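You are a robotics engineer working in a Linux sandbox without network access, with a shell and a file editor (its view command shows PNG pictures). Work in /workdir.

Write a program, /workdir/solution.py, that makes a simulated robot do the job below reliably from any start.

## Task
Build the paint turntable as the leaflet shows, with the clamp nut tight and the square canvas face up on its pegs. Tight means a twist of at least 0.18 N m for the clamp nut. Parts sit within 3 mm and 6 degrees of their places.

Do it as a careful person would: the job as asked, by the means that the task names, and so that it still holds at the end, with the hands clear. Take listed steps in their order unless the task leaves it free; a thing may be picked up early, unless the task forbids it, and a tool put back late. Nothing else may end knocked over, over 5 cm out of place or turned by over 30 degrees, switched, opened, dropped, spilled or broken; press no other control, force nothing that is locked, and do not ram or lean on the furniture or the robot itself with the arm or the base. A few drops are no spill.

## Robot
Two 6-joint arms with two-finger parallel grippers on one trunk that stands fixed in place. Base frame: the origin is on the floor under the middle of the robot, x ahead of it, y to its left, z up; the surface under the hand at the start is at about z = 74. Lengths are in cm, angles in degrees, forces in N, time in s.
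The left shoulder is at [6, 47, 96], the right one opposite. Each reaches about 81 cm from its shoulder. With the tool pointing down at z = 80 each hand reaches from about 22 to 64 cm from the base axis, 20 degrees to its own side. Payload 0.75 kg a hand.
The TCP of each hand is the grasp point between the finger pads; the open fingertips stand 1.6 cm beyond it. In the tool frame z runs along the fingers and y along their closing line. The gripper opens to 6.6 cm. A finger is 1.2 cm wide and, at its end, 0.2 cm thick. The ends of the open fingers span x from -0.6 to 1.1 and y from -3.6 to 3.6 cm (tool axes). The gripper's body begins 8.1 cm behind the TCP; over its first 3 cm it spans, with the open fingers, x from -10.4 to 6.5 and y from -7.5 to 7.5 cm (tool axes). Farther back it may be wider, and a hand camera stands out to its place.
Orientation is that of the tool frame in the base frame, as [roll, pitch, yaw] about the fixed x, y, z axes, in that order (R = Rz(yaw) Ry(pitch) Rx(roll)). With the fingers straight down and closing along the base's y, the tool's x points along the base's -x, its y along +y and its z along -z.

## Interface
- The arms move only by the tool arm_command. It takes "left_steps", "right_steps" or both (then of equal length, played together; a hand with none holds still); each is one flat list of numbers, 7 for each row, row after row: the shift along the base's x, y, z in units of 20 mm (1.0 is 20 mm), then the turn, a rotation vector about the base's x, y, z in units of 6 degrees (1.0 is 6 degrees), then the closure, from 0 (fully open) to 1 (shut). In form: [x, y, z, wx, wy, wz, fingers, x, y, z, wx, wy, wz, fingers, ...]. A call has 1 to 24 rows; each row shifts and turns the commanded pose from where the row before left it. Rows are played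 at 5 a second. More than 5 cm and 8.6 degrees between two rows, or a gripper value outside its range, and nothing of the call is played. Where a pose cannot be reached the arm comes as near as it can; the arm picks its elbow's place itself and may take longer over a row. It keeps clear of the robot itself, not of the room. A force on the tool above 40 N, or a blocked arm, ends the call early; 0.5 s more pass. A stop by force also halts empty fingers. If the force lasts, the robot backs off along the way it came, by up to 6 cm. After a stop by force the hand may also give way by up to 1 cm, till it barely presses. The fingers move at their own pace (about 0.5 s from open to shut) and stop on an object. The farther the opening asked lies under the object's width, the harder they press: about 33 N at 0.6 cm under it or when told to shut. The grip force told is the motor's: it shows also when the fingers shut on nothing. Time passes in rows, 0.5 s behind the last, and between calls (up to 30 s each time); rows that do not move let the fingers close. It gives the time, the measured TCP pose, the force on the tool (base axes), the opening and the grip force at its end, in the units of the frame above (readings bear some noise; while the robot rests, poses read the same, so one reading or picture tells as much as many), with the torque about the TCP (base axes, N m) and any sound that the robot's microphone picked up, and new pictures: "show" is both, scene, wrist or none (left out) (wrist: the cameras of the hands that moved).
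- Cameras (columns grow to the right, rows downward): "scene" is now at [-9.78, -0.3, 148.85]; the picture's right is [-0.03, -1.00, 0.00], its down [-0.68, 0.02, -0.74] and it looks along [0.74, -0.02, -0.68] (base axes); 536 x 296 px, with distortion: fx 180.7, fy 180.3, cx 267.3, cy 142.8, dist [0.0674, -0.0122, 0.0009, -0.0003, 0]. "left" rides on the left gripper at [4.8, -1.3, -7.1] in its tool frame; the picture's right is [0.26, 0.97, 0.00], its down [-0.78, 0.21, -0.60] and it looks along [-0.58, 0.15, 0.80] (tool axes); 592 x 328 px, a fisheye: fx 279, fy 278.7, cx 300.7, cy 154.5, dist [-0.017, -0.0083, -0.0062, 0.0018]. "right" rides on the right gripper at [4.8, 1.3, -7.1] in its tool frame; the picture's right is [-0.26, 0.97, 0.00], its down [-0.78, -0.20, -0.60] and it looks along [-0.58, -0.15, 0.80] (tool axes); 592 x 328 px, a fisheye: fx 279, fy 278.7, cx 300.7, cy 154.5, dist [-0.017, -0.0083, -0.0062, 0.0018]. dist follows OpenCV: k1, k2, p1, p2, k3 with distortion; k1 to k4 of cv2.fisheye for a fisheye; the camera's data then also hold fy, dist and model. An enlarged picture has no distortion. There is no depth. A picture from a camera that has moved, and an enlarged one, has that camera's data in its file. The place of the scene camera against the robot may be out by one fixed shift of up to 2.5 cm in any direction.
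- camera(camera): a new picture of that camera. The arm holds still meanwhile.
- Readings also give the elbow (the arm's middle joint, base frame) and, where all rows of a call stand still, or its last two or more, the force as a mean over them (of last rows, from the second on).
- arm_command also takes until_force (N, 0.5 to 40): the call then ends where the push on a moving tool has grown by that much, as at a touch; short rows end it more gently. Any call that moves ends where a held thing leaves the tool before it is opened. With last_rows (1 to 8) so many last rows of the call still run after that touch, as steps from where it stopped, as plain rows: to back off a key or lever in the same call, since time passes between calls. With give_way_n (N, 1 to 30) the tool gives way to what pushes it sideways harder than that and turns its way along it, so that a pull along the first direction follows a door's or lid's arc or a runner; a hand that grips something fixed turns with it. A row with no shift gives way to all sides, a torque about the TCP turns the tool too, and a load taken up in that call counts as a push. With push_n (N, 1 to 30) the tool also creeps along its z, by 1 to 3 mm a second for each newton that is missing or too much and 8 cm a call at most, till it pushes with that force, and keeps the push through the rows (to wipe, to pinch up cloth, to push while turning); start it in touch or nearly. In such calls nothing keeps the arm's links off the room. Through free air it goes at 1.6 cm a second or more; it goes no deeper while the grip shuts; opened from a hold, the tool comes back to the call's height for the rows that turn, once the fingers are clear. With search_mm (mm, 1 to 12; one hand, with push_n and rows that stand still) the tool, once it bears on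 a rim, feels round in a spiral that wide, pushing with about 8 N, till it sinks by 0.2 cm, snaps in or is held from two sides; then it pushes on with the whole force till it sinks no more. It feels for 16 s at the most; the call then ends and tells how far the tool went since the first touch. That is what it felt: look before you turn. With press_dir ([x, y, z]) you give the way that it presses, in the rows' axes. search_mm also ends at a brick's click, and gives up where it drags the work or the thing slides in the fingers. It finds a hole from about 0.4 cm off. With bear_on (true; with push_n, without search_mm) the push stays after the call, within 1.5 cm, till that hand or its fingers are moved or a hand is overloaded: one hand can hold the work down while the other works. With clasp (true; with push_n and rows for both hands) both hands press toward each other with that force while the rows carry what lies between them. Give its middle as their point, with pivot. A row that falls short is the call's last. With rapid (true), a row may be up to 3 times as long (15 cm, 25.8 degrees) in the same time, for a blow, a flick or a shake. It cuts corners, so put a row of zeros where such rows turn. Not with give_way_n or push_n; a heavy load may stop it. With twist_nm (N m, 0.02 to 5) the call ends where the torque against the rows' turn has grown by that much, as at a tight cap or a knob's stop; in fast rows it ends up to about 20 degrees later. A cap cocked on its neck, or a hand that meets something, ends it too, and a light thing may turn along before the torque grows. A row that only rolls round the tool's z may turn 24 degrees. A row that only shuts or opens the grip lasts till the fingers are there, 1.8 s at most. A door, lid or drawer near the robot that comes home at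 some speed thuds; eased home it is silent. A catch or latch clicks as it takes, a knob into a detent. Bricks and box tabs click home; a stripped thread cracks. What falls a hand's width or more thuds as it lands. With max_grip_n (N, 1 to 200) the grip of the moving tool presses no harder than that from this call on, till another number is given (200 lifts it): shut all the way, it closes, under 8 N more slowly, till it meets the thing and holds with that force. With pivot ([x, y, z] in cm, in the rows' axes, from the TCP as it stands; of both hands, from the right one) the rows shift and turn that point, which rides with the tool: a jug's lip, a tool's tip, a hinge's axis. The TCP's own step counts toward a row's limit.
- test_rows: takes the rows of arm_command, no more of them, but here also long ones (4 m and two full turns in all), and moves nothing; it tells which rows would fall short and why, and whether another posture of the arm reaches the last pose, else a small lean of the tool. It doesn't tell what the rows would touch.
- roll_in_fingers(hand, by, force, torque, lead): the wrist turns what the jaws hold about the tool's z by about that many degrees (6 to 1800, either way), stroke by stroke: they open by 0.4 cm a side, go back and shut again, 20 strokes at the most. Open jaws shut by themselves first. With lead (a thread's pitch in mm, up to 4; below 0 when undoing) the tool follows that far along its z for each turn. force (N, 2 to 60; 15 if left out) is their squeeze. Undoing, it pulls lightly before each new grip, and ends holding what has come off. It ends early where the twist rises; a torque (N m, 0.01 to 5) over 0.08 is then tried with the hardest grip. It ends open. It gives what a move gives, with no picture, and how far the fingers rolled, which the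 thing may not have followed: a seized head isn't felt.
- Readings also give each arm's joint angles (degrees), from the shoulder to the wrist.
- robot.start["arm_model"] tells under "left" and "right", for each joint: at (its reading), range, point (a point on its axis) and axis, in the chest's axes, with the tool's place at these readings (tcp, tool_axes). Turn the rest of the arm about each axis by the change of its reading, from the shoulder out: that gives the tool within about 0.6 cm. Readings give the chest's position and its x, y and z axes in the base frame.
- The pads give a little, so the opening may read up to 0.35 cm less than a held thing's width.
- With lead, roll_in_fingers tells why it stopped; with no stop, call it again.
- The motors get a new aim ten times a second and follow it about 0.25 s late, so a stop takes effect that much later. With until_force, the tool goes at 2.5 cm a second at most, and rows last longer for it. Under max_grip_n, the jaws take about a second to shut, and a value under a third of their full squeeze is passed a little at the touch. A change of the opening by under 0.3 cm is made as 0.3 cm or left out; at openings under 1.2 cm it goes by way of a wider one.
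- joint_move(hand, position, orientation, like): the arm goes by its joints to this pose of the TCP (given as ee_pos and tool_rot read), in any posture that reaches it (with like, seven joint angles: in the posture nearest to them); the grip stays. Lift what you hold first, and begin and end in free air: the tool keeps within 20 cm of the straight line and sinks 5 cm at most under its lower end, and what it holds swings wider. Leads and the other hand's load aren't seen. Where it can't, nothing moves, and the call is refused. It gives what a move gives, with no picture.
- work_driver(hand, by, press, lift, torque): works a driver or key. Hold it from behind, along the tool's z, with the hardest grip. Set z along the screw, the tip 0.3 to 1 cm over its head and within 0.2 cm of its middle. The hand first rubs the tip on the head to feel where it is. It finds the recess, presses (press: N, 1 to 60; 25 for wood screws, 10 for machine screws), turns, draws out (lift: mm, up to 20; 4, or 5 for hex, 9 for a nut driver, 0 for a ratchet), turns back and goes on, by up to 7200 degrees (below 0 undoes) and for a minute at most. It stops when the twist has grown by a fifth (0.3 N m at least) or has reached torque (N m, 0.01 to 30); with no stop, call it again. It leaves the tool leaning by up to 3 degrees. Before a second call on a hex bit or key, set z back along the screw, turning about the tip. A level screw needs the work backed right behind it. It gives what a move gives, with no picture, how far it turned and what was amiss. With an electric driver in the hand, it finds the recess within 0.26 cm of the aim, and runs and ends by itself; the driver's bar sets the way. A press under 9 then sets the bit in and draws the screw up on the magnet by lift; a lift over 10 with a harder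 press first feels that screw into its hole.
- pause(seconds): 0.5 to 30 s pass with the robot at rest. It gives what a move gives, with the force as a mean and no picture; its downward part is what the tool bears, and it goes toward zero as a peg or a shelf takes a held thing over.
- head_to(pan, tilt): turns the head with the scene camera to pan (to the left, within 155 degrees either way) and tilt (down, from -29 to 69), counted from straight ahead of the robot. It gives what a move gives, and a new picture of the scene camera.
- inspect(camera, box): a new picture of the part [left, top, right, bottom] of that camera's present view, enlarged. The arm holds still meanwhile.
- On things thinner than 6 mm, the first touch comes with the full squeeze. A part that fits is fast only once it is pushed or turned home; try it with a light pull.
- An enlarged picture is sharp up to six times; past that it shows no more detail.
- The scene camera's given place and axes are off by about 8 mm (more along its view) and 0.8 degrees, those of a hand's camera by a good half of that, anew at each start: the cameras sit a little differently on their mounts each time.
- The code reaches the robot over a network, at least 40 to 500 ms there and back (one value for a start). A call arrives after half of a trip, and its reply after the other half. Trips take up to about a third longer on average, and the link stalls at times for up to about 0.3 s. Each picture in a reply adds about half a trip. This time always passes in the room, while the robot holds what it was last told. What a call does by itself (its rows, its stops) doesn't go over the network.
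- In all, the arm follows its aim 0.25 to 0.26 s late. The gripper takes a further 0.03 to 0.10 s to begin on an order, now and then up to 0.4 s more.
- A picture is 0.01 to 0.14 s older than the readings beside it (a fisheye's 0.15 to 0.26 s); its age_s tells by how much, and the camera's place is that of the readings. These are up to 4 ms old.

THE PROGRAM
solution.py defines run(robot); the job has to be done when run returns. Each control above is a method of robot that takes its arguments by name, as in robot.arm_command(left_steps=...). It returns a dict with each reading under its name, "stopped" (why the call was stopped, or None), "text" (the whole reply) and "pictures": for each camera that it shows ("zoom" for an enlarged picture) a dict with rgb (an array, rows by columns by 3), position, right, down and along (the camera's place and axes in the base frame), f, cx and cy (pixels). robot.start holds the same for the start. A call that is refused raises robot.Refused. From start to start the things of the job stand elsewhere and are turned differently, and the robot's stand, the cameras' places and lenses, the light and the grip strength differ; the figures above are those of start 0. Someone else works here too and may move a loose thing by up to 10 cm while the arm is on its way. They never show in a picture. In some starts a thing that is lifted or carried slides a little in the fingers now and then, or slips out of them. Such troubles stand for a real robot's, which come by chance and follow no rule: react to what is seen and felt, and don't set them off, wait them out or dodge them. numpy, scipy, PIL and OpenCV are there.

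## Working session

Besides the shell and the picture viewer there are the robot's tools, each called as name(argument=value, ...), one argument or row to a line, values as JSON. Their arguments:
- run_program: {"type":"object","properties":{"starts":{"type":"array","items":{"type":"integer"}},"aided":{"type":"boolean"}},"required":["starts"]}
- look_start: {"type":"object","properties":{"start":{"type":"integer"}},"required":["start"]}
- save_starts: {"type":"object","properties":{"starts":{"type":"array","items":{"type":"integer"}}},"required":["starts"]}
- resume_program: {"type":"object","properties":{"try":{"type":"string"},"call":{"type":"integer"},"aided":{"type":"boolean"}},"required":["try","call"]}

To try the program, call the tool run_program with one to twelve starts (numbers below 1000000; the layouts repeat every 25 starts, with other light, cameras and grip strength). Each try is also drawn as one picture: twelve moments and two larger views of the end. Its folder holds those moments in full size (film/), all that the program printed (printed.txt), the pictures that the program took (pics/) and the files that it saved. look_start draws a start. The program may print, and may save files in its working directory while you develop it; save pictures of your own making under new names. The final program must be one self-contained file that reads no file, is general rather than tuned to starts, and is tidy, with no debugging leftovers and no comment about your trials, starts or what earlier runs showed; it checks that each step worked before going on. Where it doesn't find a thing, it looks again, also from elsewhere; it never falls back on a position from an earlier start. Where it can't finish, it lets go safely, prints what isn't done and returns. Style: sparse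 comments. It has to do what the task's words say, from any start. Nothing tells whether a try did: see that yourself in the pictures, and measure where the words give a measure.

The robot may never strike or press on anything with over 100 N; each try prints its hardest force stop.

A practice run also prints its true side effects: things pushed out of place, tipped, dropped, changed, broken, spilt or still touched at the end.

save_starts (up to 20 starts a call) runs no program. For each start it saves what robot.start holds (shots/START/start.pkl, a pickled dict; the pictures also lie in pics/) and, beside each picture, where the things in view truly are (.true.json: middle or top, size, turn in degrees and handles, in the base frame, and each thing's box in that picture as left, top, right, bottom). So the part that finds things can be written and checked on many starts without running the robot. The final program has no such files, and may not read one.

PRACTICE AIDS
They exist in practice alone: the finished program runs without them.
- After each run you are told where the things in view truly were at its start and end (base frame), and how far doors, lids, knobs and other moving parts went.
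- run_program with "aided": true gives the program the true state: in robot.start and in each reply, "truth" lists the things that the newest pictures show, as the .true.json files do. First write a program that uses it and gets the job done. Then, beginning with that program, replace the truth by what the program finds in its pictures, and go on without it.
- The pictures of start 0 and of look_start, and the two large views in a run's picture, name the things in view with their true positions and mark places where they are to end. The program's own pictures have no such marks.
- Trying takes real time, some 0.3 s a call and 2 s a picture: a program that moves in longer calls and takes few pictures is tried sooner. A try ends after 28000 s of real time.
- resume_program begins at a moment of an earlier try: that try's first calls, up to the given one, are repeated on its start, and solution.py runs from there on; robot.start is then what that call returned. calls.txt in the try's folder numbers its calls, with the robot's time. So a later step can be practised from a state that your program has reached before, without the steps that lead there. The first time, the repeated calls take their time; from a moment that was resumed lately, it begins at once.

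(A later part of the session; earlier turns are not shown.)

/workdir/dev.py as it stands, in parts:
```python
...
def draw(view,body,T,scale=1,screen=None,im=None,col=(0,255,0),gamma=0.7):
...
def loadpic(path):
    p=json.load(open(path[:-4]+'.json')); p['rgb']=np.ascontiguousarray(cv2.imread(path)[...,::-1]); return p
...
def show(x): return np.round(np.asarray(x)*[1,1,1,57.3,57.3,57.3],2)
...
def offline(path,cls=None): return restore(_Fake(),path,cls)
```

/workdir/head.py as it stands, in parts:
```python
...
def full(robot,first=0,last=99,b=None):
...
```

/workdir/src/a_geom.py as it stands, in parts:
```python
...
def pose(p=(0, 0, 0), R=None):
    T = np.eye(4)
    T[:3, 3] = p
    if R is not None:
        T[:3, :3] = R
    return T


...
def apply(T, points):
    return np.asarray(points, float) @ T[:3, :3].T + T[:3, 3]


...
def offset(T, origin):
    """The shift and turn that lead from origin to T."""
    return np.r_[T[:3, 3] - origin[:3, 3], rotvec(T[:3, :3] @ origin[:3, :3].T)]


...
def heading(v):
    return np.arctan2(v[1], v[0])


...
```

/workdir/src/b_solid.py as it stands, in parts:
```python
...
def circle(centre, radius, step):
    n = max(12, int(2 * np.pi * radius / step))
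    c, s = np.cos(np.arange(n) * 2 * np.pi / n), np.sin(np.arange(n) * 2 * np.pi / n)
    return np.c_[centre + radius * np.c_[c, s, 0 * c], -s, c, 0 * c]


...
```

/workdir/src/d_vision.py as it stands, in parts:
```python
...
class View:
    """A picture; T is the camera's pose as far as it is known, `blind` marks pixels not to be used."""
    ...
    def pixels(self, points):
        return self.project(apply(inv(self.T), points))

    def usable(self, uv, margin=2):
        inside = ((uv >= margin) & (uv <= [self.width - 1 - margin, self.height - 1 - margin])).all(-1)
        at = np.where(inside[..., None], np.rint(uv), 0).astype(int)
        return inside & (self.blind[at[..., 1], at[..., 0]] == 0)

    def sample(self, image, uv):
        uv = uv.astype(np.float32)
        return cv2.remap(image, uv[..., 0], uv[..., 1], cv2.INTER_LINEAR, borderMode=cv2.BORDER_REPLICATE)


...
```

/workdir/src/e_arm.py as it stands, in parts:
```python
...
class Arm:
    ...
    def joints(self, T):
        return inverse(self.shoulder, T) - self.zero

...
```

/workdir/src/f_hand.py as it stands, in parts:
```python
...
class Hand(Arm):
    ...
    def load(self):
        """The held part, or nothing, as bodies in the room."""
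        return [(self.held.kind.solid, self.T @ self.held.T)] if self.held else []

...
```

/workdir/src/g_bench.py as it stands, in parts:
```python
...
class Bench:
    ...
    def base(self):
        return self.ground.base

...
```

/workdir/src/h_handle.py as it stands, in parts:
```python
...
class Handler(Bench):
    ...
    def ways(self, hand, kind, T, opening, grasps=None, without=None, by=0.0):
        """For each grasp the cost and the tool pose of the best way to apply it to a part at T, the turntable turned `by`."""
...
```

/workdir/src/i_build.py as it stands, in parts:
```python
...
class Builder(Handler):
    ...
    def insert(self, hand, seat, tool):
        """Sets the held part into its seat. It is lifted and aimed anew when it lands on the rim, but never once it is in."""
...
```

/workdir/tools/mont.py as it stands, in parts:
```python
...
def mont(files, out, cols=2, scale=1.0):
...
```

```bash
cd /workdir
grep -v '^witness' runs/067_start0/printed.txt | grep -v spot | cut -c1-200 | head -150
```

```text
   survey yell[51.4 29.2 75.4]0.88 wash[44.  15.8 75.2]0.71 peg[48.9 14.7 77. ]0.67 peg[61.6 32.5 77. ]0.65 hub[40.4 25.  77.5]0.64 peg[29.2 28.  77. ]0.64 thru[30.5 18.3 75.5]0.63 peg[40.4 20.  77. ]
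## checkpoint cal call 54 clock 106.7
leg thrust bearing left lean 26 [-0.36  0.    2.02] True 0.0 [46.04 -3.49 76.7 ]
 * 69  thrust bearing [-0.27  0.56  3.9   0.18  1.16  0.  ] 0.61 gap 3.0 [([45.5, -3.4, 81.0], -61.0, 1)]
 * 74  thrust bearing [-0.02 -0.    3.31  0.13  0.66  0.  ] 0.60 gap 3.0 [([45.8, -4.0, 80.4], -62.0, 1)]
 * 85  thrust bearing [-0.   -0.03  2.62 -0.72  0.06 -0.01] 0.62 gap 3.0 [([45.8, -4.0, 79.7], -62.0, 1)]
   sight_part 92 thrust bearing h 2.55 tilt 1.7 score 0.72[([45.8, -4.1, 79.7], -61.0, 2)] 1.8s
## checkpoint s0 call 92 clock 179.8
   sight_part 96 thrust bearing h 2.49 tilt 2.4 score 0.66[([45.8, -4.1, 79.7], -61.0, 2)] 1.9s
   press 0.08 68.4s
   sight_part 127 thrust bearing h -0.05 tilt 1.9 score 0.51[([45.8, -4.0, 77.2], -61.0, 0)] 1.8s
## checkpoint s1 call 127 clock 233.5
leg hub left lean 34 [-0.4   0.    3.12] True 0.0 [46.01 -3.57 77.63]
   STOP 140 stopped in row 21 (left hand): the held thing left the tool; the commanded pose is now the measured one
Setback: the left arm was stopped: stopped in row 21 (left hand): the held thing left the tool; the commanded pose is now the measured one
   survey yell[51.4 29.1 75.4]0.87 wash[44.  15.8 75.2]0.73 peg[48.9 14.7 77. ]0.66 peg[61.6 32.5 77. ]0.66 peg[29.2 28.  77. ]0.64 hub[46.   7.2 78.7]0.62 peg[40.4 20.  77. ]0.60 blue[56.9 26.5 75.5]
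leg hub left lean 34 [-0.4   0.    3.12] True 0.0 [46.05 -3.5  77.7 ]
 * 165  hub [-0.14  0.38  2.94  0.9  -0.07 -0.  ] 0.70 gap 4.64 [([45.7, -3.6, 83.3], 19.0, 1)]
 * 168  hub [-0.1  -0.08  2.21 -0.27 -0.16 -0.  ] 0.67 gap 4.64 [([45.7, -4.0, 82.5], 19.0, 0)]
 * 186  hub [ 0.05 -0.06  0.01 -1.08 -1.18  0.  ] 0.71 gap 4.64 [([45.8, -4.0, 80.4], 18.0, 1)]
   sight_part 190 hub h 0.04 tilt 0.3 score 0.70[([45.8, -4.0, 80.3], 18.0, 0)] 1.7s
## checkpoint s2 call 191 clock 354.5
leg yellow arm left lean 18 [-4.68  0.    2.01] True 0.0 [46.2  -3.66 80.45]
Setback: the yellow arm is not where it was
   survey yell[44.7 26.7 75.5]0.79 wash[44.  15.8 75.2]0.72 peg[48.9 14.7 77. ]0.66 peg[61.6 32.5 77. ]0.65 peg[29.2 28.  77. ]0.63 peg[40.4 20.  77. ]0.62 clam[63.6 27.6 75.3]0.43 blue[56.8 26.6 75.6
leg yellow arm left lean 18 [-4.68  0.    2.01] True 0.0 [46.1  -3.51 80.22]
 * 222  yellow arm [-0.47  0.25  3.91  0.3   0.56  0.22] 0.77 gap 2.34 [([45.4, -3.8, 84.7], -71.0, 1)]
 * 234  yellow arm [ 0.09 -0.09  2.55 -0.54  0.21  0.06] 0.77 gap 2.34 [([45.9, -4.1, 83.3], -71.0, 0)]
 * 254  yellow arm [-0.01 -0.01 -0.03  0.54 -0.49 -0.08] 0.84 gap 2.34 [([45.8, -4.0, 80.8], -71.0, 1)]
   sight_part 258 yellow arm h -0.04 tilt 0.3 score 0.86[([45.8, -4.0, 80.8], -71.0, 0)] 2.1s
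## checkpoint s3 call 258 clock 460.2
leg blue arm left lean 26 [-4.84  0.    2.02] True -45.0 [46.05 -3.63 80.33]
shove -45.0 left 1.0537856055185257 19
leg blue arm left lean 34 [-4.97  0.    1.98] True 0.0 [46.22 -3.63 80.31]
 * 275  blue arm [-0.41  0.24  3.64  2.25  0.46 -0.07] 0.60 gap 2.3 [([45.8, -4.0, 80.8], -115.0, 0), ([45.5, -3.8, 84.4], -25.0, 1)]
 * 288  blue arm [ 0.04  0.01  0.92 -1.5  -0.29 -0.11] 0.65 gap 2.3 [([45.8, -4.0, 80.8], -116.0, 0), ([45.9, -3.9, 81.7], -25.0, 2)]
 * 296  blue arm [-0.01  0.    0.11 -2.18 -0.18  0.49] 0.70 gap 2.3 [([45.8, -3.9, 80.8], -117.0, 0), ([45.8, -3.9, 80.9], -26.0, 2)]
   sight_part 300 blue arm h 0.03 tilt 0.5 score 0.80[([45.8, -3.9, 80.8], -117.0, 0), ([45.8, -4.0, 80.8], -26.0, 0)] 2.1s
## checkpoint s4 call 300 clock 531.6
route 6.043852394582299 21
leg washer left lean 10 [-0.03  0.    1.86] False 0.0 [49.89 20.53 74.9 ]
leg washer left lean 34 [-0.47  0.    1.86] True 0.0 [46.25 -3.65 81.59]
 * 328  washer [ 0.01 -0.08  2.94 -0.79  0.17 -0.  ] 0.56 gap 2.42 [([45.8, -3.9, 84.7], 55.0, 1)]
 * 333  washer [-0.02  0.07  2.12 -0.16 -0.02 -0.  ] 0.57 gap 2.42 [([45.7, -3.8, 83.8], 55.0, 1)]
 * 346  washer [-0.04  0.05  1.55 -1.59 -0.65 -0.02] 0.63 gap 2.42 [([45.7, -3.8, 83.3], 56.0, 1)]
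 * 350  washer [ 0.08 -0.03  2.06 -0.11 -0.44 -0.01] 0.57 gap 2.42 [([45.9, -3.9, 83.8], 56.0, 1)]
 * 363  washer [ 0.03 -0.    1.47  0.03  0.15  0.  ] 0.52 gap 2.42 [([45.8, -3.9, 83.2], 56.0, 1)]
 * 366  washer [-0.04 -0.07  2.15 -0.34 -0.71 -0.01] 0.60 gap 2.42 [([45.7, -3.9, 83.9], 56.0, 1)]
 * 386  washer [-0.03  0.08  0.35 -1.57 -0.31 -0.03] 0.63 gap 2.61 [([45.7, -3.9, 82.0], 57.0, 1)]
   sight_part 394 washer h -0.00 tilt 0.9 score 0.75[([45.8, -4.0, 81.6], 57.0, 0)] 2.3s
## checkpoint s5 call 394 clock 673.4
leg clamp nut left lean 49 [-0.69  0.    1.88] True 0.0 [45.97 -3.62 82.09]
 * 409  clamp nut [ 0.21  0.88  2.37  1.14 -0.13  0.  ] 0.85 gap 3.0 [([46.0, -3.3, 84.9], -39.0, 1)]
 * 414  clamp nut [-0.1  -0.08  1.7  -0.63  0.1  -0.  ] 0.86 gap 3.0 [([45.7, -4.2, 84.2], -39.0, 1)]
 * 423  clamp nut [ 0.02  0.02  1.03 -0.69 -0.29 -0.  ] 0.85 gap 3.0 [([45.9, -4.1, 83.5], -39.0, 0)]
 * 427  clamp nut [ 0.03 -0.    1.56 -0.07  0.31  0.  ] 0.86 gap 3.0 [([45.9, -4.2, 84.1], -39.0, 1)]
 * 436  clamp nut [-0.05  0.16  0.94 -0.21 -0.13 -0.  ] 0.85 gap 3.0 [([45.9, -4.0, 83.4], -39.0, 0)]
   sight_part 443 clamp nut h 0.80 tilt 0.9 score 0.47[([45.8, -4.0, 83.3], -39.0, 0)] 2.5s
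## checkpoint s6 call 443 clock 745.1
   sight_part 448 clamp nut h 0.82 tilt 0.8 score 0.48[([45.8, -4.0, 83.3], -39.0, 0)] 2.7s
crank 0.8185279773858127 7 0.0 452
crank 0.8185279773858127 7 0.0 453
crank 0.8185279773858127 7 0.0 454
crank 0.8185279773858127 7 0.0 455
crank 0.8185279773858127 7 0.0 456
crank 0.8185279773858127 7 0.0 457
crank 0.8185279773858127 7 0.0 458
   sight_part 461 clamp nut h 0.56 tilt 0.7 score 0.57[([45.8, -4.0, 83.1], -39.0, 0)] 2.3s
crank 0.5629457973534642 7 0.0 470
crank 0.5629457973534642 7 0.0 471
crank 0.5629457973534642 7 0.0 472
crank 0.5629457973534642 7 0.0 473
crank 0.5629457973534642 7 0.0 474
crank 0.5629457973534642 7 0.0 475
crank 0.5629457973534642 7 0.0 476
   sight_part 479 clamp nut h 0.34 tilt 0.7 score 0.57[([45.8, -4.0, 82.9], -39.0, 0)] 2.4s
crank 0.33947501579790185 5 0.0 481
crank 0.33947501579790185 5 0.0 482
crank 0.33947501579790185 5 0.0 483
crank 0.33947501579790185 5 0.0 484
crank 0.33947501579790185 5 0.0 485
   sight_part 488 clamp nut h 0.18 tilt 0.8 score 0.57[([45.8, -4.0, 82.7], -39.0, 0)] 2.0s
crank 0.1807295962519646 0 0.02 503
crank 0.1807295962519646 0 0.03 510
crank 0.1807295962519646 0 -0.01 517
   sight_part 520 clamp nut h 0.08 tilt 0.7 score 0.59[([45.8, -4.0, 82.6], -39.0, 0)] 1.9s
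crank 0.08382899077022898 0 -0.06 535
crank 0.08382899077022898 0 0.11 542
crank 0.08382899077022898 0 -0.01 556
   sight_part 559 clamp nut h 0.05 tilt 0.3 score 0.61[([45.8, -4.1, 82.5], -38.0, 0)] 2.0s
crank 0.05149973186969703 0 0.02 573
crank 0.05149973186969703 0 0.04 580
crank 0.05149973186969703 0 0.02 587
   sight_part 590 clamp nut h 0.05 tilt 0.3 score 0.55[([45.8, -4.1, 82.5], -38.0, 0)] 2.1s
crank 0.04931522812796629 0 0.03 602
crank 0.04931522812796629 0 0.02 609
crank 0.04931522812796629 0 0.06 616
   sight_part 619 clamp nut h 1.02 tilt 1.5 score 0.17[([45.8, -4.0, 82.5], -38.0, 0)] 2.3s
   sight_part 624 clamp nut h 0.05 tilt 1.0 score 0.49[([45.8, -4.0, 82.5], -38.0, 0)] 3.3s
Setback: the clamp nut does not get tight
   survey peg[48.9 14.7 77. ]0.67 peg[29.2 28.  77. ]0.63 peg[40.4 20.  77. ]0.62 peg[61.6 32.5 77. ]0.55 5.8s
   sight_part 638 clamp nut h 0.11 tilt 0.3 score 0.51[([45.8, -4.0, 82.5], -38.0, 0)] 2.8s
crank 0.10703429293917566 0 0.4266666666666667 649
   sight_part 655 clamp nut h 0.10 tilt 0.3 score 0.54[([45.8, -4.1, 82.5], -29.0, 0)] 2.4s
## checkpoint s7 call 655 clock 1201.1
leg peg left lean 18 [-0.2   0.    3.33] True 0.0 [45.02  2.91 80.54]
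 * 669  peg [-0.44  0.43  3.31  0.61 -0.54  0.  ] 0.70 gap 2.22 [([44.5, 2.7, 85.8], 155.0, 1)]
 * 672  peg [ 0.    0.07  1.48  0.28 -0.06  0.  ] 0.69 gap 2.22 [([44.9, 2.4, 84.0], 155.0, 0)]
 * 681  peg [-0.01  0.   -0.02 -0.23  0.34 -0.01] 0.67 gap 2.22 [([44.8, 2.4, 82.4], 155.0, 1)]
   sight_part 685 peg h -0.07 tilt 0.4 score 0.71[([44.9, 2.3, 82.4], 156.0, 0)] 2.2s
leg peg left lean 26 [-0.33  0.    3.29] True 0.0 [39.74 -4.62 80.43]
 * 699  peg [-0.19  0.19  2.47 -0.44 -0.32 -0.  ] 0.71 gap 2.22 [([44.9, 2.3, 82.4], 156.0, 0), ([39.2, -4.7, 85.0], 138.0, 0)]
 * 703  peg [-0.09  0.    1.54 -0.07  0.23  0.  ] 0.71 gap 2.22 [([44.9, 2.3, 82.4], 156.0, 0), ([39.3, -4.9, 84.1], 138.0, 0)]
 * 711  peg [ 0.01 -0.06  0.16 -0.57  0.16 -0.  ] 0.71 gap 2.22 [([45.1, 2.3, 82.4], 153.0, 0), ([39.3, -4.7, 82.7], 138.0, 0)]
   sight_part 715 peg h -0.09 tilt 0.2 score 0.64[([39.3, -4.7, 82.4], 138.0, 0)] 2.4s
leg peg left lean 10 [-0.06  0.    3.34] True 135.0 [41.08  0.29 80.55]
shove 100.0 right 3.9109295888441373 6
shove 34.46726879735979 right 0.9632251157578453 26
leg peg left lean 10 [-0.06  0.    3.34] True 0.0 [40.91  0.13 80.41]
 * 742  peg [-0.55 -0.    2.4   1.15  0.27  0.01] 0.73 gap 2.22 [([40.1, -0.2, 84.9], -65.0, 1), ([41.9, -9.2, 82.4], -71.0, 0)]
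 * 746  peg [ 0.03 -0.05  1.33 -0.2   0.48 -0.  ] 0.70 gap 2.22 [([40.7, -0.2, 83.8], -65.0, 1), ([41.9, -9.2, 82.4], -71.0, 0)]
 * 754  peg [ 0.06 -0.06  0.13 -3.34 -1.4  -0.03] 0.69 gap 2.22 [([40.7, 0.0, 82.6], -65.0, 4), ([41.8, -9.1, 82.4], -72.0, 0)]
   sight_part 758 peg h -0.07 tilt 0.4 score 0.72[([40.7, -0.1, 82.4], -65.0, 0)] 3.3s
leg peg left lean 26 [-0.33  0.    3.29] True 0.0 [49.98  1.42 80.49]
 * 771  peg [-0.63 -0.54  1.92  0.47  0.52  0.  ] 0.69 gap 2.22 [([40.7, -0.1, 82.4], -65.0, 0), ([50.8, -7.9, 82.4], -75.0, 0), ([49.0, 0.6, 84.4], -176.0, 0)]
 * 775  peg [ 0.02  0.04  1.3  -0.46 -0.   -0.  ] 0.67 gap 2.22 [([40.7, -0.1, 82.4], -65.0, 0), ([50.8, -7.9, 82.4], -75.0, 0), ([49.6, 1.2, 83.8], -176.0, 1)]
 * 786  peg [-0.08  0.08  1.    5.04  2.04 -0.2 ] 0.73 gap 2.22 [([40.8, -0.1, 82.5], -63.0, 3), ([51.1, -7.6, 82.5], -73.0, 3), ([49.7, 1.2, 83.3], -176.0, 5)]
 * 791  peg [ 0.13 -0.03  1.3  -1.89  1.7  -0.01] 0.73 gap 2.22 [([40.6, -0.3, 82.4], -63.0, 0), ([51.0, -7.7, 82.4], -73.0, 0), ([49.7, 1.3, 83.8], -177.0, 3)]
 * 805  peg [ 0.03 -0.01  0.48 -0.91 -0.89 -0.01] 0.74 gap 2.22 [([40.6, -0.4, 82.4], -62.0, 0), ([51.0, -7.7, 82.4], -72.0, 0), ([49.4, 1.3, 83.0], -176.0, 1)]
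   sight_part 809 peg h -0.07 tilt 0.6 score 0.64[([49.5, 1.2, 82.4], -176.0, 0)] 2.8s
shove -9.99791131904612 right 0.9310931122515312 29
   sight_built 817 peg [ 0.09  0.08 -0.01 -0.6  -0.69 -0.01] score 0.79[([41.3, -8.5, 82.4], -78.0, 0)] 0.0s
   sight_built 817 peg [ 0.04  0.07 -0.16 -0.22  1.43 -0.01] score 0.81[([50.3, -8.5, 82.4], -82.0, 0)] 0.0s
   sight_built 817 peg [ 0.03  0.09 -0.22  0.49  1.46  0.02] score 0.81[([50.2, 0.6, 82.4], 175.0, 0)] 0.0s
   sight_built 817 peg [ 0.05  0.05 -0.07 -0.21  0.08 -0.  ] score 0.83[([41.2, 0.5, 82.4], -71.0, 0)] 0.0s
## checkpoint s8 call 817 clock 1486.4
leg canvas right lean 81 [ 2.11 -7.4   0.83] True 0.0 [46.08 -3.54 84.51]
head sees 0.91 [-0.41  0.93 -0.12  0.02  0.01  0.08]
 * 830  canvas [ 0.18  0.33  3.44 -0.74  0.47  0.49] 0.78 gap 1.6 [([46.0, -3.8, 89.0], -179.0, 9)]
head sees 0.91 [-0.41  0.9  -0.09  0.02  0.    0.08]
 * 834  canvas [-0.03  0.02  1.6   0.32 -0.24  0.19] 0.74 gap 1.6 [([45.8, -4.1, 87.1], -179.0, 9)]
head sees 0.65 [-0.48  0.68 -0.1  -0.    0.01  0.07]
 * 841  canvas [-0.09 -0.45  0.16 -1.88  0.5  -2.33] 0.59 gap 1.6 [([45.7, -4.2, 85.7], -179.0, 10)]
   sight_built 850 canvas [-0.02 -0.14 -0.24 -0.11 -0.02 -0.07] score 0.98[([45.5, -4.2, 84.4], -180.0, 0)] 0.1s
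## checkpoint s9 call 850 clock 1549.4
leg wall right lean 25 [-3.15  0.   11.09] True 0.0 [58.81 -3.47 78.68]
 * 862  wall [ 0.16 -0.82  1.55 -4.62  1.02 -1.45] 0.87 gap 0.2 [([56.8, -4.4, 85.4], 89.0, 19)]
 * 867  wall [-0.26  0.05  0.97  0.83 -0.19 -0.15] 0.87 gap 0.2 [([56.6, -4.1, 84.6], 90.0, 20)]
 * 884  wall [-0.13  0.02  0.12  0.03 -0.49 -0.09] 0.90 gap 0.2 [([56.8, -4.0, 83.6], 90.0, 20)]
righting 20.49225176004302 0 0.3331784593873198
```

```bash
cd /workdir && sed -n '55,63p' runs/067_start12/calls.txt | cut -c1-420; python - <<'EOF'
from dev import *
for s in (0,1,2,4,6,12):
    b=offline(f'runs/067_start{s}/state_cal.pkl',Job)
    print(s,b.base[:3,3],heading(b.base[:3,0])/DEG)
    for h in b.hands: print('   ',h.name,h.zero/DEG,show(offset(h.mount,pose())),'fric',h.friction.state.T.ravel()/DEG)
EOF
```

```text
55 115.6 s arm_command
56 115.7 s camera
57 115.9 s inspect
58 118.2 s arm_command
59 118.3 s inspect
60 120.5 s arm_command
61 121.9 s arm_command
62 123.0 s arm_command
63 124.2 s pause
0 [46.04 -3.49 74.9 ] 0.3262038951016739
    left [ 1.47 -0.35  0.36 -2.16  0.94  0.15] [ 0.2  -0.25 -0.78  0.11 -0.17 -0.15] fric [-0.39 -0.28  0.16  0.22 -0.64 -0.57  0.09  0.39  0.57  0.12  0.15  0.13]
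    right [-0.8  -0.34  0.25  2.82 -0.93 -1.95] [-0.46 -0.2  -0.09  0.53 -0.29  0.13] fric [-0.46 -0.5   0.4  -0.22 -0.56  0.07  0.1   0.23  0.31  0.12  0.14  0.11]
1 [45.78 -8.58 74.9 ] 0.3474683686212323
    left [ 1.29 -0.54  0.68 -1.33  2.27  4.95] [-0.37  0.29  0.69 -0.26 -0.38  0.28] fric [-0.12 -0.77  0.83  0.36 -0.62 -0.22  0.12  0.28  0.31  0.12  0.14  0.13]
    right [-0.75 -0.04 -0.48  1.92  1.19  2.5 ] [-0.12  0.08 -0.16 -0.06 -0.42 -0.19] fric [-0.22 -0.3  -0.24  0.05 -0.25  0.16  0.18  0.32  0.47  0.11  0.14  0.13]
2 [56.58 -3.62 74.9 ] 0.2533092380742007
    left [ 0.18  0.08 -0.12  1.11 -0.02  0.03] [-0.69 -0.09  0.29 -0.04 -0.34  0.01] fric [-0.47 -0.77  0.83  0.34 -0.62 -0.69  0.08  0.3   0.08  0.13  0.14  0.14]
    right [-0.01 -0.06 -0.27 -0.21 -1.73  4.6 ] [-0.24 -0.13  0.3   0.04 -0.15  0.07] fric [ 0.61 -0.36  0.1  -0.18 -0.5   0.71  0.13  0.37  0.39  0.12  0.14  0.14]
4 [50.71 -3.91 74.9 ] -0.23675121848692454
    left [-0.74 -0.16  0.32  1.89 -0.43 -2.85] [-0.05  0.01  0.38 -0.22  0.18 -0.19] fric [-0.14 -0.59  0.37  0.19 -0.33 -0.59  0.09  0.33  0.3   0.12  0.14  0.12]
    right [-0.73 -0.09 -0.13  1.87  0.97 -1.95] [ 0.1   0.11 -0.31  0.09  0.18  0.32] fric [ 0.21 -0.45  0.25 -0.04 -0.51  0.41  0.16  0.39  0.4   0.12  0.14  0.13]
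6 [45.47 -3.66 74.9 ] 0.4659139915193782
    left [ 1.29 -0.43  0.33 -1.07  3.42 -1.13] [-0.4  -0.01  0.65  0.11  0.22 -0.24] fric [-0.25 -0.6   0.44  0.25 -0.47 -0.64  0.13  0.19  0.29  0.13  0.14  0.14]
    right [-0.4  -0.15  0.22  0.85  1.28  1.2 ] [ 0.01  0.07 -0.92  0.01 -0.26 -0.14] fric [ 0.38 -0.46  0.18 -0.31 -0.54  0.51  0.17  0.32  0.33  0.13  0.14  0.14]
12 [51.14 -3.48 74.9 ] 0.08901016383350505
    left [-0.17 -0.27  0.26  1.82 -0.17  2.93] [-0.28  0.06  0.36  0.06 -0.22 -0.04] fric [ 0.38 -0.47  0.6   0.17 -0.55  0.26  0.13  0.48  0.42  0.12  0.14  0.11]
    right [-1.11  0.17 -0.95  3.12  0.65 -5.81] [ 0.94  0.18 -0.62  0.13 -0.02  0.2 ] fric [ 0.01 -0.54  0.41 -0.16 -0.51  0.03  0.16  0.22  0.33  0.12  0.14  0.12]
```

View /workdir/runs/067_start12/film.png

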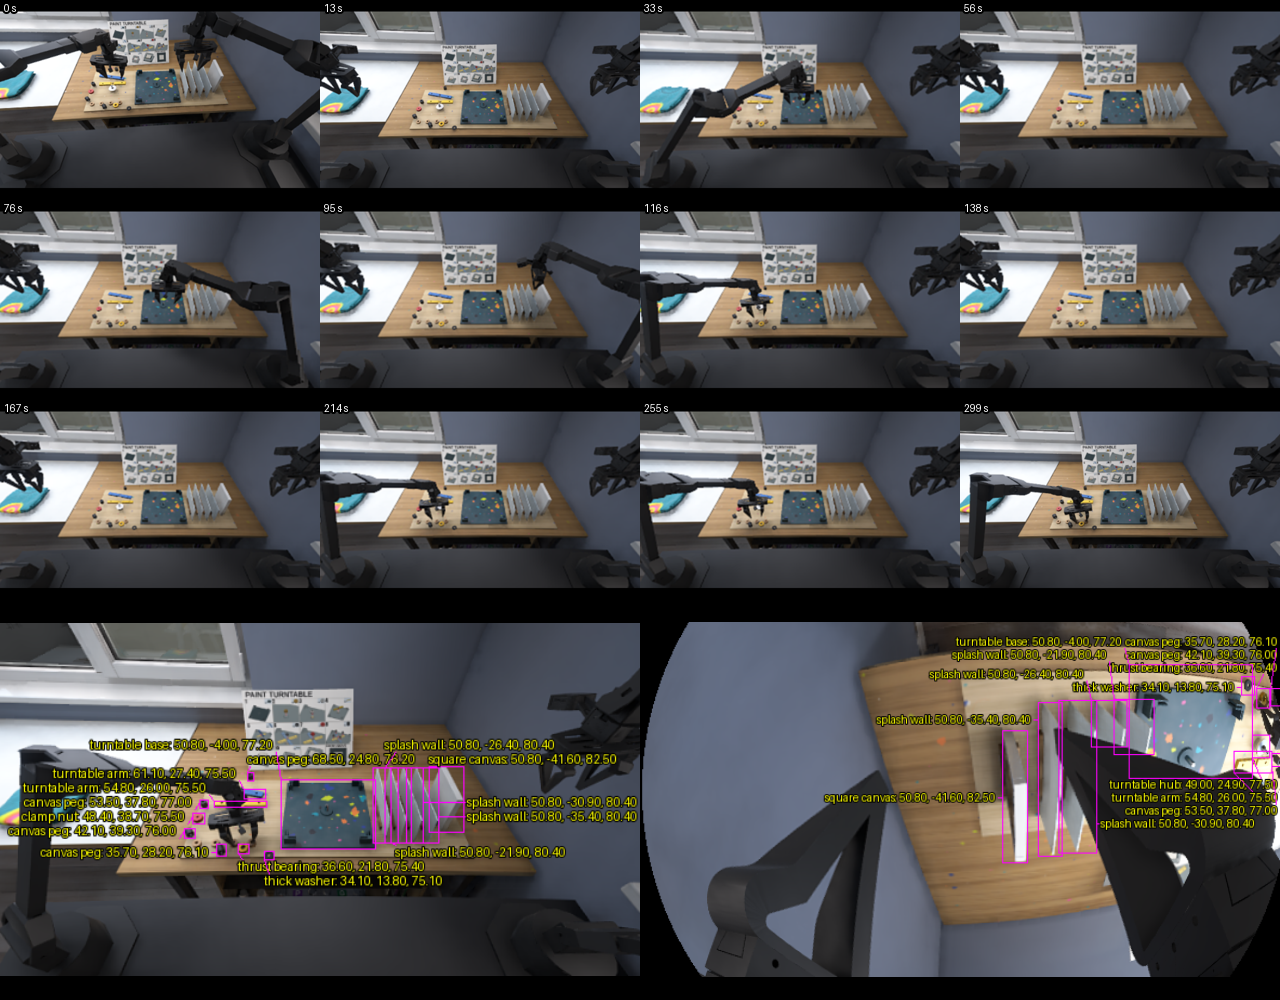

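```bash
cd /workdir && ls runs/067_start12/pics | sed -n '60,90p' | tr '\n' ' '; python - <<'EOF'
from tools.mont import mont
import glob,cv2
fs=sorted(glob.glob('runs/067_start12/pics/*.png'))
k=[i for i,f in enumerate(fs)]
print(len(fs))
import json
for f in fs[24:36]:
    j=json.load(open(f[:-4]+'.json')); print(f[-14:],j['position'])
EOF
```

```text
076_zoom.png 087_zoom.json 087_zoom.png 088_zoom.json 088_zoom.png 089_zoom.json 089_zoom.png 090_zoom.json 090_zoom.png 092_zoom.json 092_zoom.png 095_left.json 095_left.png 096_zoom.json 096_zoom.png 098_zoom.json 098_zoom.png 107_zoom.json 107_zoom.png 108_zoom.json 108_zoom.png 109_zoom.json 109_zoom.png 111_zoom.json 111_zoom.png 112_zoom.json 112_zoom.png 115_left.json 115_left.png 116_zoom.json 116_zoom.png 70
s/067_zoom.png [-10.19, -0.01, 148.2]
s/068_zoom.png [-10.19, -0.01, 148.2]
s/070_zoom.png [-10.19, -0.01, 148.2]
s/073_left.png [35.88, 20.41, 91.46]
s/074_zoom.png [35.89, 20.41, 91.46]
s/076_zoom.png [35.34, 20.43, 87.38]
s/087_zoom.png [-10.19, -0.01, 148.2]
s/088_zoom.png [-10.19, -0.01, 148.2]
s/089_zoom.png [-10.19, -0.01, 148.2]
s/090_zoom.png [-10.19, -0.01, 148.2]
s/092_zoom.png [-10.19, -0.01, 148.2]
s/095_left.png [35.77, 20.57, 91.8]
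```

```bash
cd /workdir && python - <<'EOF'
from dev import *
b=offline('runs/067_start12/state_cal.pkl',Job); h=b.left
ims=[cv2.imread('runs/067_start12/pics/'+f) for f in ('073_left.png','076_zoom.png')]
ims[0]=cv2.resize(ims[0],None,fx=592/328,fy=592/328)
cv2.imwrite('tmp/m.png',np.hstack(ims)[::1,::1])
for k,kw,r in b.robot.log[:0]: pass
EOF
python - <<'EOF'
import sys; sys.path.insert(0,'/workdir')
from dev import *
b=offline('/workdir/runs/067_start12/state_cal.pkl',Job); h=b.left
t=[t for t in b.things if t.kind is BEARING][0]
c,tools=b.ways(h,BEARING,t.T,1.2,None,t)
for cc,T in zip(c,tools): print('%.2f'%cc,T[:3,3],T[:3,2],h.joints(T)/DEG)
EOF
```

```text
0.46 [37.44 21.95 76.77] [-0.44  0.27 -0.86] [-37.03  48.39  77.87  -4.54  85.04  -6.77]
0.25 [37.35 22.01 76.84] [-0.34  0.21 -0.92] [-37.29  42.72  86.4   -4.12  74.21  -6.96]
0.22 [37.23 22.08 76.87] [-0.22  0.14 -0.96] [-37.6   37.55  94.56  -3.65  63.22  -7.32]
0.23 [37.11 22.16 76.88] [-0.11  0.06 -0.99] [-37.97  32.96 102.39  -3.01  52.01  -7.96]
0.25 [37.01 22.26 76.88] [ 0.01 -0.   -1.  ] [-38.61  29.06 109.74  -1.22  40.72 -24.86]
0.35 [36.84 22.29 76.96] [ 0.15  0.05 -0.99] [-42.45  27.37 113.62  11.77  35.4  -69.05]
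0.59 [37.08 22.35 76.99] [-0.32 -0.06 -0.95] [-31.87  36.59  97.23 -16.41  61.4  140.96]
0.69 [37.23 22.38 76.99] [-0.45 -0.09 -0.89] [-29.48  40.7   91.6  -20.31  69.96 144.39]
0.85 [36.4  22.19 76.97] [ 0.53  0.13 -0.84] [ -53.94   27.73  122.92   63.44   33.93 -126.78]
0.87 [36.29 22.17 76.9 ] [ 0.64  0.15 -0.75] [ -57.66   30.06  124.52   75.97   39.66 -142.07]
2.11 [36.2  22.15 76.8 ] [ 0.73  0.17 -0.66] [ -61.09   33.43  125.27   84.13   47.   -153.26]
```

View /workdir/tmp/m.png

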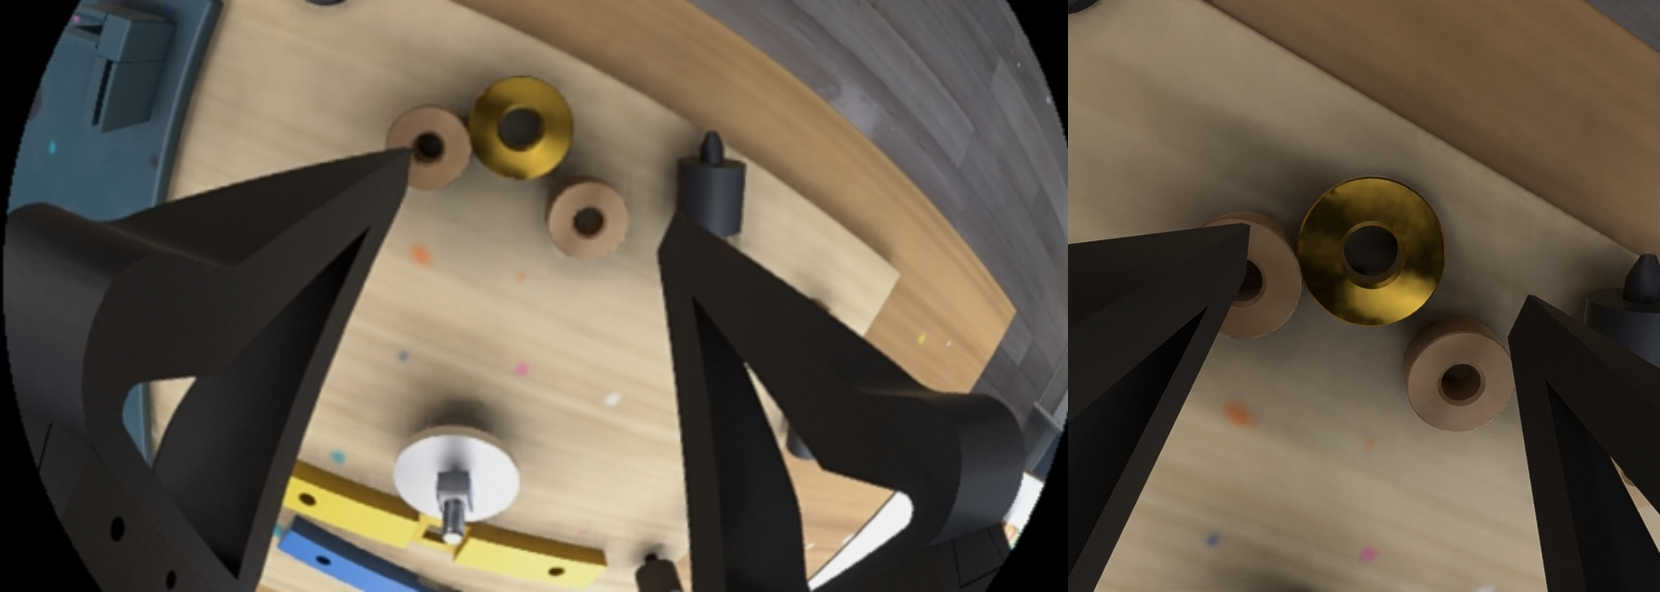

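```bash
cd /workdir && cat > tmp/hold.py <<'EOF'
import sys; sys.path.insert(0,'/workdir')
from dev import *
ims=[]
for s in (0,1,2,4,6,12):
    b=offline(f'/workdir/runs/067_start{s}/state_cal.pkl',Job)
    fs=sorted(glob.glob(f'/workdir/runs/067_start{s}/pics/*_zoom.png'))
    best=None
    for f in fs[:20]:
        p=loadpic(f)
        if p['position'][2]<140: continue
        v=View(p); v.T=b.head@v.T
        uv=v.pixels(apply(b.ground.board,[[-12.4,20.6,0],[-12.4,30,0]]))
        if v.usable(uv).all() and (best is None or v.f[0]>best.f[0]): best=v
    v=best
    x,y=np.meshgrid(np.arange(0,-22,-0.06),np.arange(46,10,-0.06),indexing='ij')
    im=v.sample(v.rgb,v.pixels(apply(b.ground.board,np.stack([x,y,0*x+1.2],-1))))[...,::-1].copy()
    im=(255*(im/255.)**0.7).astype(np.uint8)
    for k in range(4): cv2.circle(im,(int((46-20.6-4.7*k)/0.06),int(12.4/0.06)),21,(0,255,0),1)
    cv2.putText(im,str(s),(5,20),0,0.7,(0,0,255),2)
    ims.append(im)
mont(ims,'/workdir/tmp/m.png',2,0.9)
EOF
python tmp/hold.py
```

```text
(no output)
```

View /workdir/tmp/m.png

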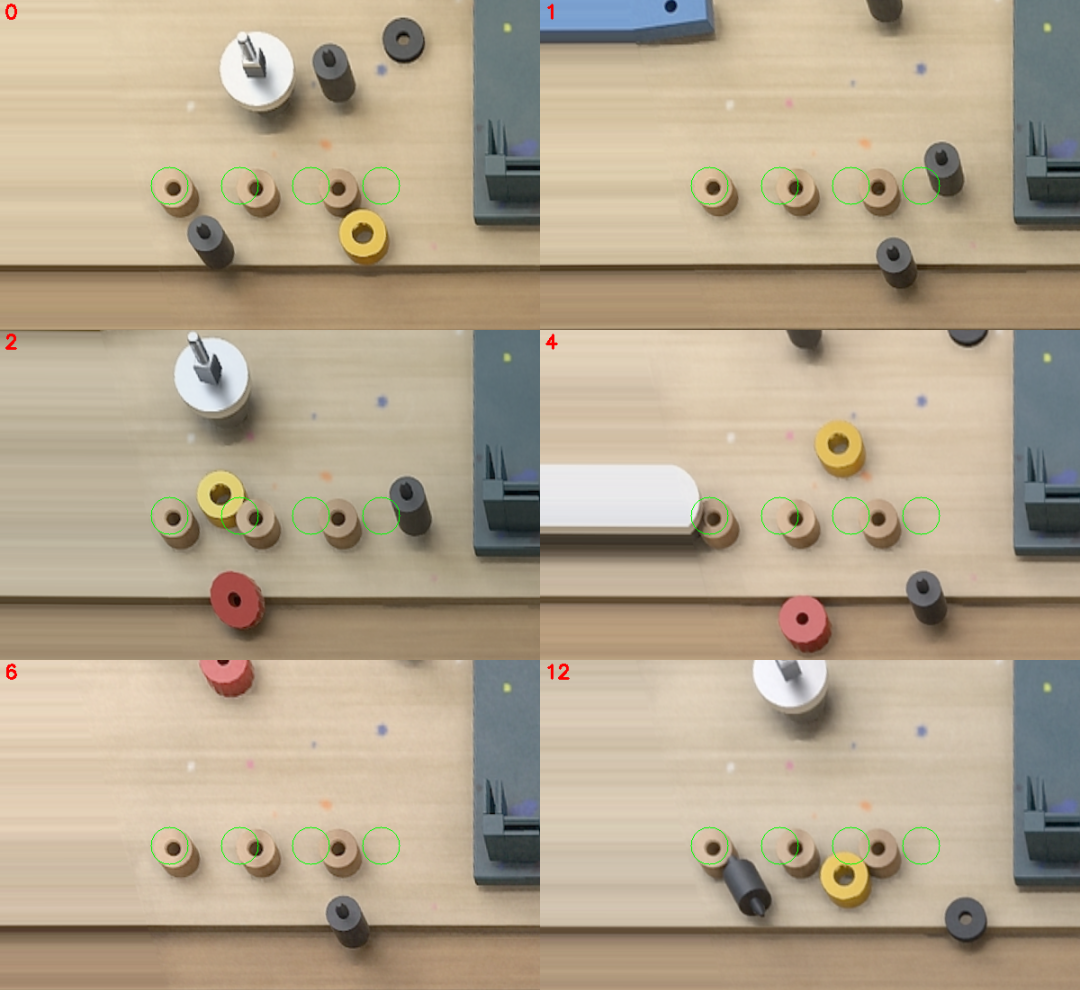

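```bash
cd /workdir && cat > tmp/hold.py <<'EOF'
import sys; sys.path.insert(0,'/workdir')
from dev import *
ims=[]
for s in (0,1,2,4,6,12):
    b=offline(f'/workdir/runs/067_start{s}/state_cal.pkl',Job)
    fs=sorted(glob.glob(f'/workdir/runs/067_start{s}/pics/*_zoom.png'))
    best=None
    for f in fs[:20]:
        p=loadpic(f)
        if p['position'][2]<140: continue
        v=View(p); v.T=b.head@v.T
        uv=v.pixels(apply(b.ground.board,[[-12.4,50.6,0],[-12.4,30,0]]))
        if v.usable(uv).all() and (best is None or v.f[0]>best.f[0]): best=v
    v=best
    im=draw(v,None,None)
    for k in range(4): draw(v,HOLDER_MODEL,b.ground.board@pose([-12.5,23.5+5.5*k,0]),im=im)
    cv2.putText(im,str(s),(5,20),0,0.7,(0,0,255),2)
    ims.append(im)
mont(ims,'/workdir/tmp/m.png',2,1)
EOF
python tmp/hold.py
```

```text
(no output)
```

View /workdir/tmp/m.png

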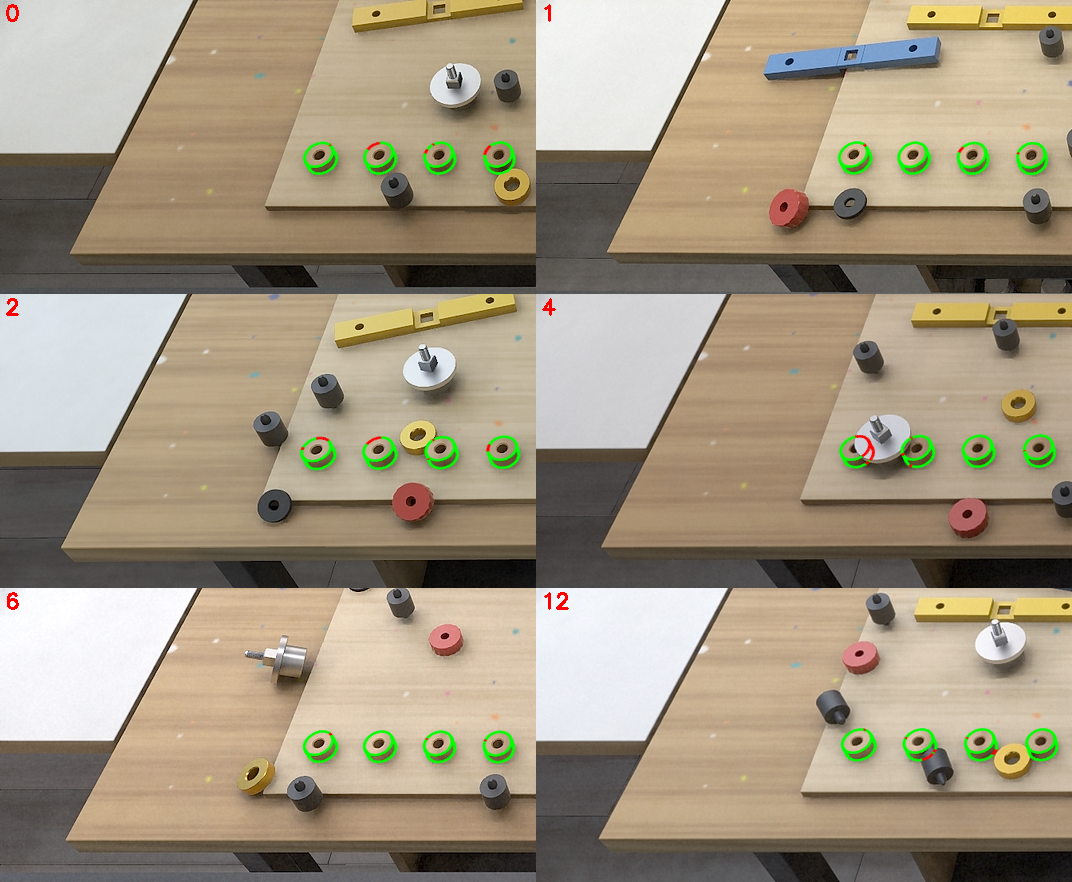

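```bash
cd /workdir && python - <<'EOF'
from tools.mont import mont
import cv2
d='runs/067_start0/'
mont([d+'dbg_938_w.jpg',d+'dbg_958_w.jpg',cv2.resize(cv2.imread(d+'dbg_938_.jpg'),None,fx=1.65,fy=1.65),cv2.resize(cv2.imread(d+'dbg_958_.jpg'),None,fx=1.65,fy=1.65)],'tmp/m.png',2,0.9)
EOF
grep -v '^witness' runs/067_start1/printed.txt | grep -A28 'checkpoint s9' | cut -c1-160
```

```text
## checkpoint s9 call 708 clock 1271.7
leg wall right lean 17 [-3.01  0.   11.11] True 0.0 [58.57 -8.54 78.68]
   spot 710 wall True 0.63[ 46.09 -40.21  75.  ] 0.0s
   spot 712 wall True 0.80[ 45.86 -40.34  75.12] 0.0s
 * 719  wall [-0.41  0.19  2.69  0.88  0.14  0.6 ] 0.92 gap 0.21 [([56.8, -8.9, 86.6], 91.0, 15)]
 * 722  wall [ 0.09  0.05  0.83  0.29 -0.22  0.01] 0.85 gap 0.21 [([57.2, -9.0, 84.7], 90.0, 15)]
 * 733  wall [ 0.06  0.04  0.11  0.19 -0.28  0.21] 0.89 gap 0.21 [([57.1, -9.0, 84.0], 90.0, 15)]
righting 15.283406615945056 0 0.5750541292594159
   sight_built 737 wall [ 0.07  0.05  0.16 -0.13  0.56 -0.13] score 0.81[([58.7, -8.9, 81.6], 90.0, 2)] 0.1s
## checkpoint s10 call 737 clock 1313.7
leg wall right lean 19 [-3.15  0.   11.09] True 0.0 [45.69  4.19 78.68]
   spot 739 wall True 0.61[ 46.13 -31.42  74.93] 0.1s
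   spot 741 wall True 0.76[ 46.05 -31.26  75.06] 0.0s
 * 749  wall [-0.75 -0.06  2.85 -0.69  1.29  0.25] 0.84 gap 0.21 [([45.3, 2.9, 86.7], 0.0, 9)]
 * 752  wall [-0.09  0.03  0.9  -0.16 -0.9   0.  ] 0.90 gap 0.21 [([45.7, 3.0, 84.7], 0.0, 10)]
 * 764  wall [ 0.14  0.02  0.26  0.18 -1.   -0.16] 0.90 gap 0.21 [([46.0, 2.9, 84.0], 0.0, 10)]
 * 768  wall [-0.07  0.17  0.8   0.25 -0.23  0.42] 0.90 gap 0.21 [([45.9, 3.1, 84.4], 1.0, 10)]
 * 775  wall [ 0.12  0.02  0.34  0.4  -1.47 -0.16] 0.90 gap 0.21 [([46.0, 2.9, 84.0], 0.0, 10)]
 * 779  wall [-0.06  0.01  0.87  0.1  -0.15 -0.1 ] 0.90 gap 0.21 [([46.0, 2.9, 84.3], 0.0, 10)]
 * 793  wall [ 0.27 -0.07  0.53 -0.08 -2.1  -0.56] 0.91 gap 0.21 [([46.2, 2.9, 84.0], 0.0, 10)]
 * 800  wall [ 0.21 -0.11  0.89  0.   -2.48 -0.69] 0.88 gap 0.21 [([46.2, 2.9, 84.2], 0.0, 10)]
 * 814  wall [ 0.37 -0.03  0.6  -0.67 -2.02 -0.29] 0.88 gap 0.21 [([46.4, 3.0, 84.0], 0.0, 9)]
 * 818  wall [ 0.34 -0.11  0.72  0.07 -2.1  -0.63] 0.87 gap 0.23 [([46.4, 2.9, 84.0], 0.0, 10)]
 * 832  wall [ 0.4  -0.06  0.74  0.09 -2.36 -0.45] 0.84 gap 0.23 [([46.4, 2.9, 84.0], 0.0, 10)]
 * 835  wall [ 0.43 -0.05  0.66  0.11 -2.26 -0.4 ] 0.84 gap 0.23 [([46.4, 2.9, 84.0], 0.0, 10)]
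 * 847  wall [ 0.49 -0.05  0.58  1.01 -2.03 -0.45] 0.79 gap 0.23 [([46.4, 2.9, 84.0], 0.0, 11)]
 * 856  wall [ 0.6  -0.02  0.44  1.02 -2.11 -0.19] 0.87 gap 0.21 [([46.4, 2.8, 84.0], 0.0, 11)]
 * 863  wall [ 0.35 -0.07  0.26  3.18  0.21 -0.3 ] 0.80 gap 0.23 [([46.4, 2.6, 84.0], 0.0, 13)]
Setback: the right arm cannot reach that far
```

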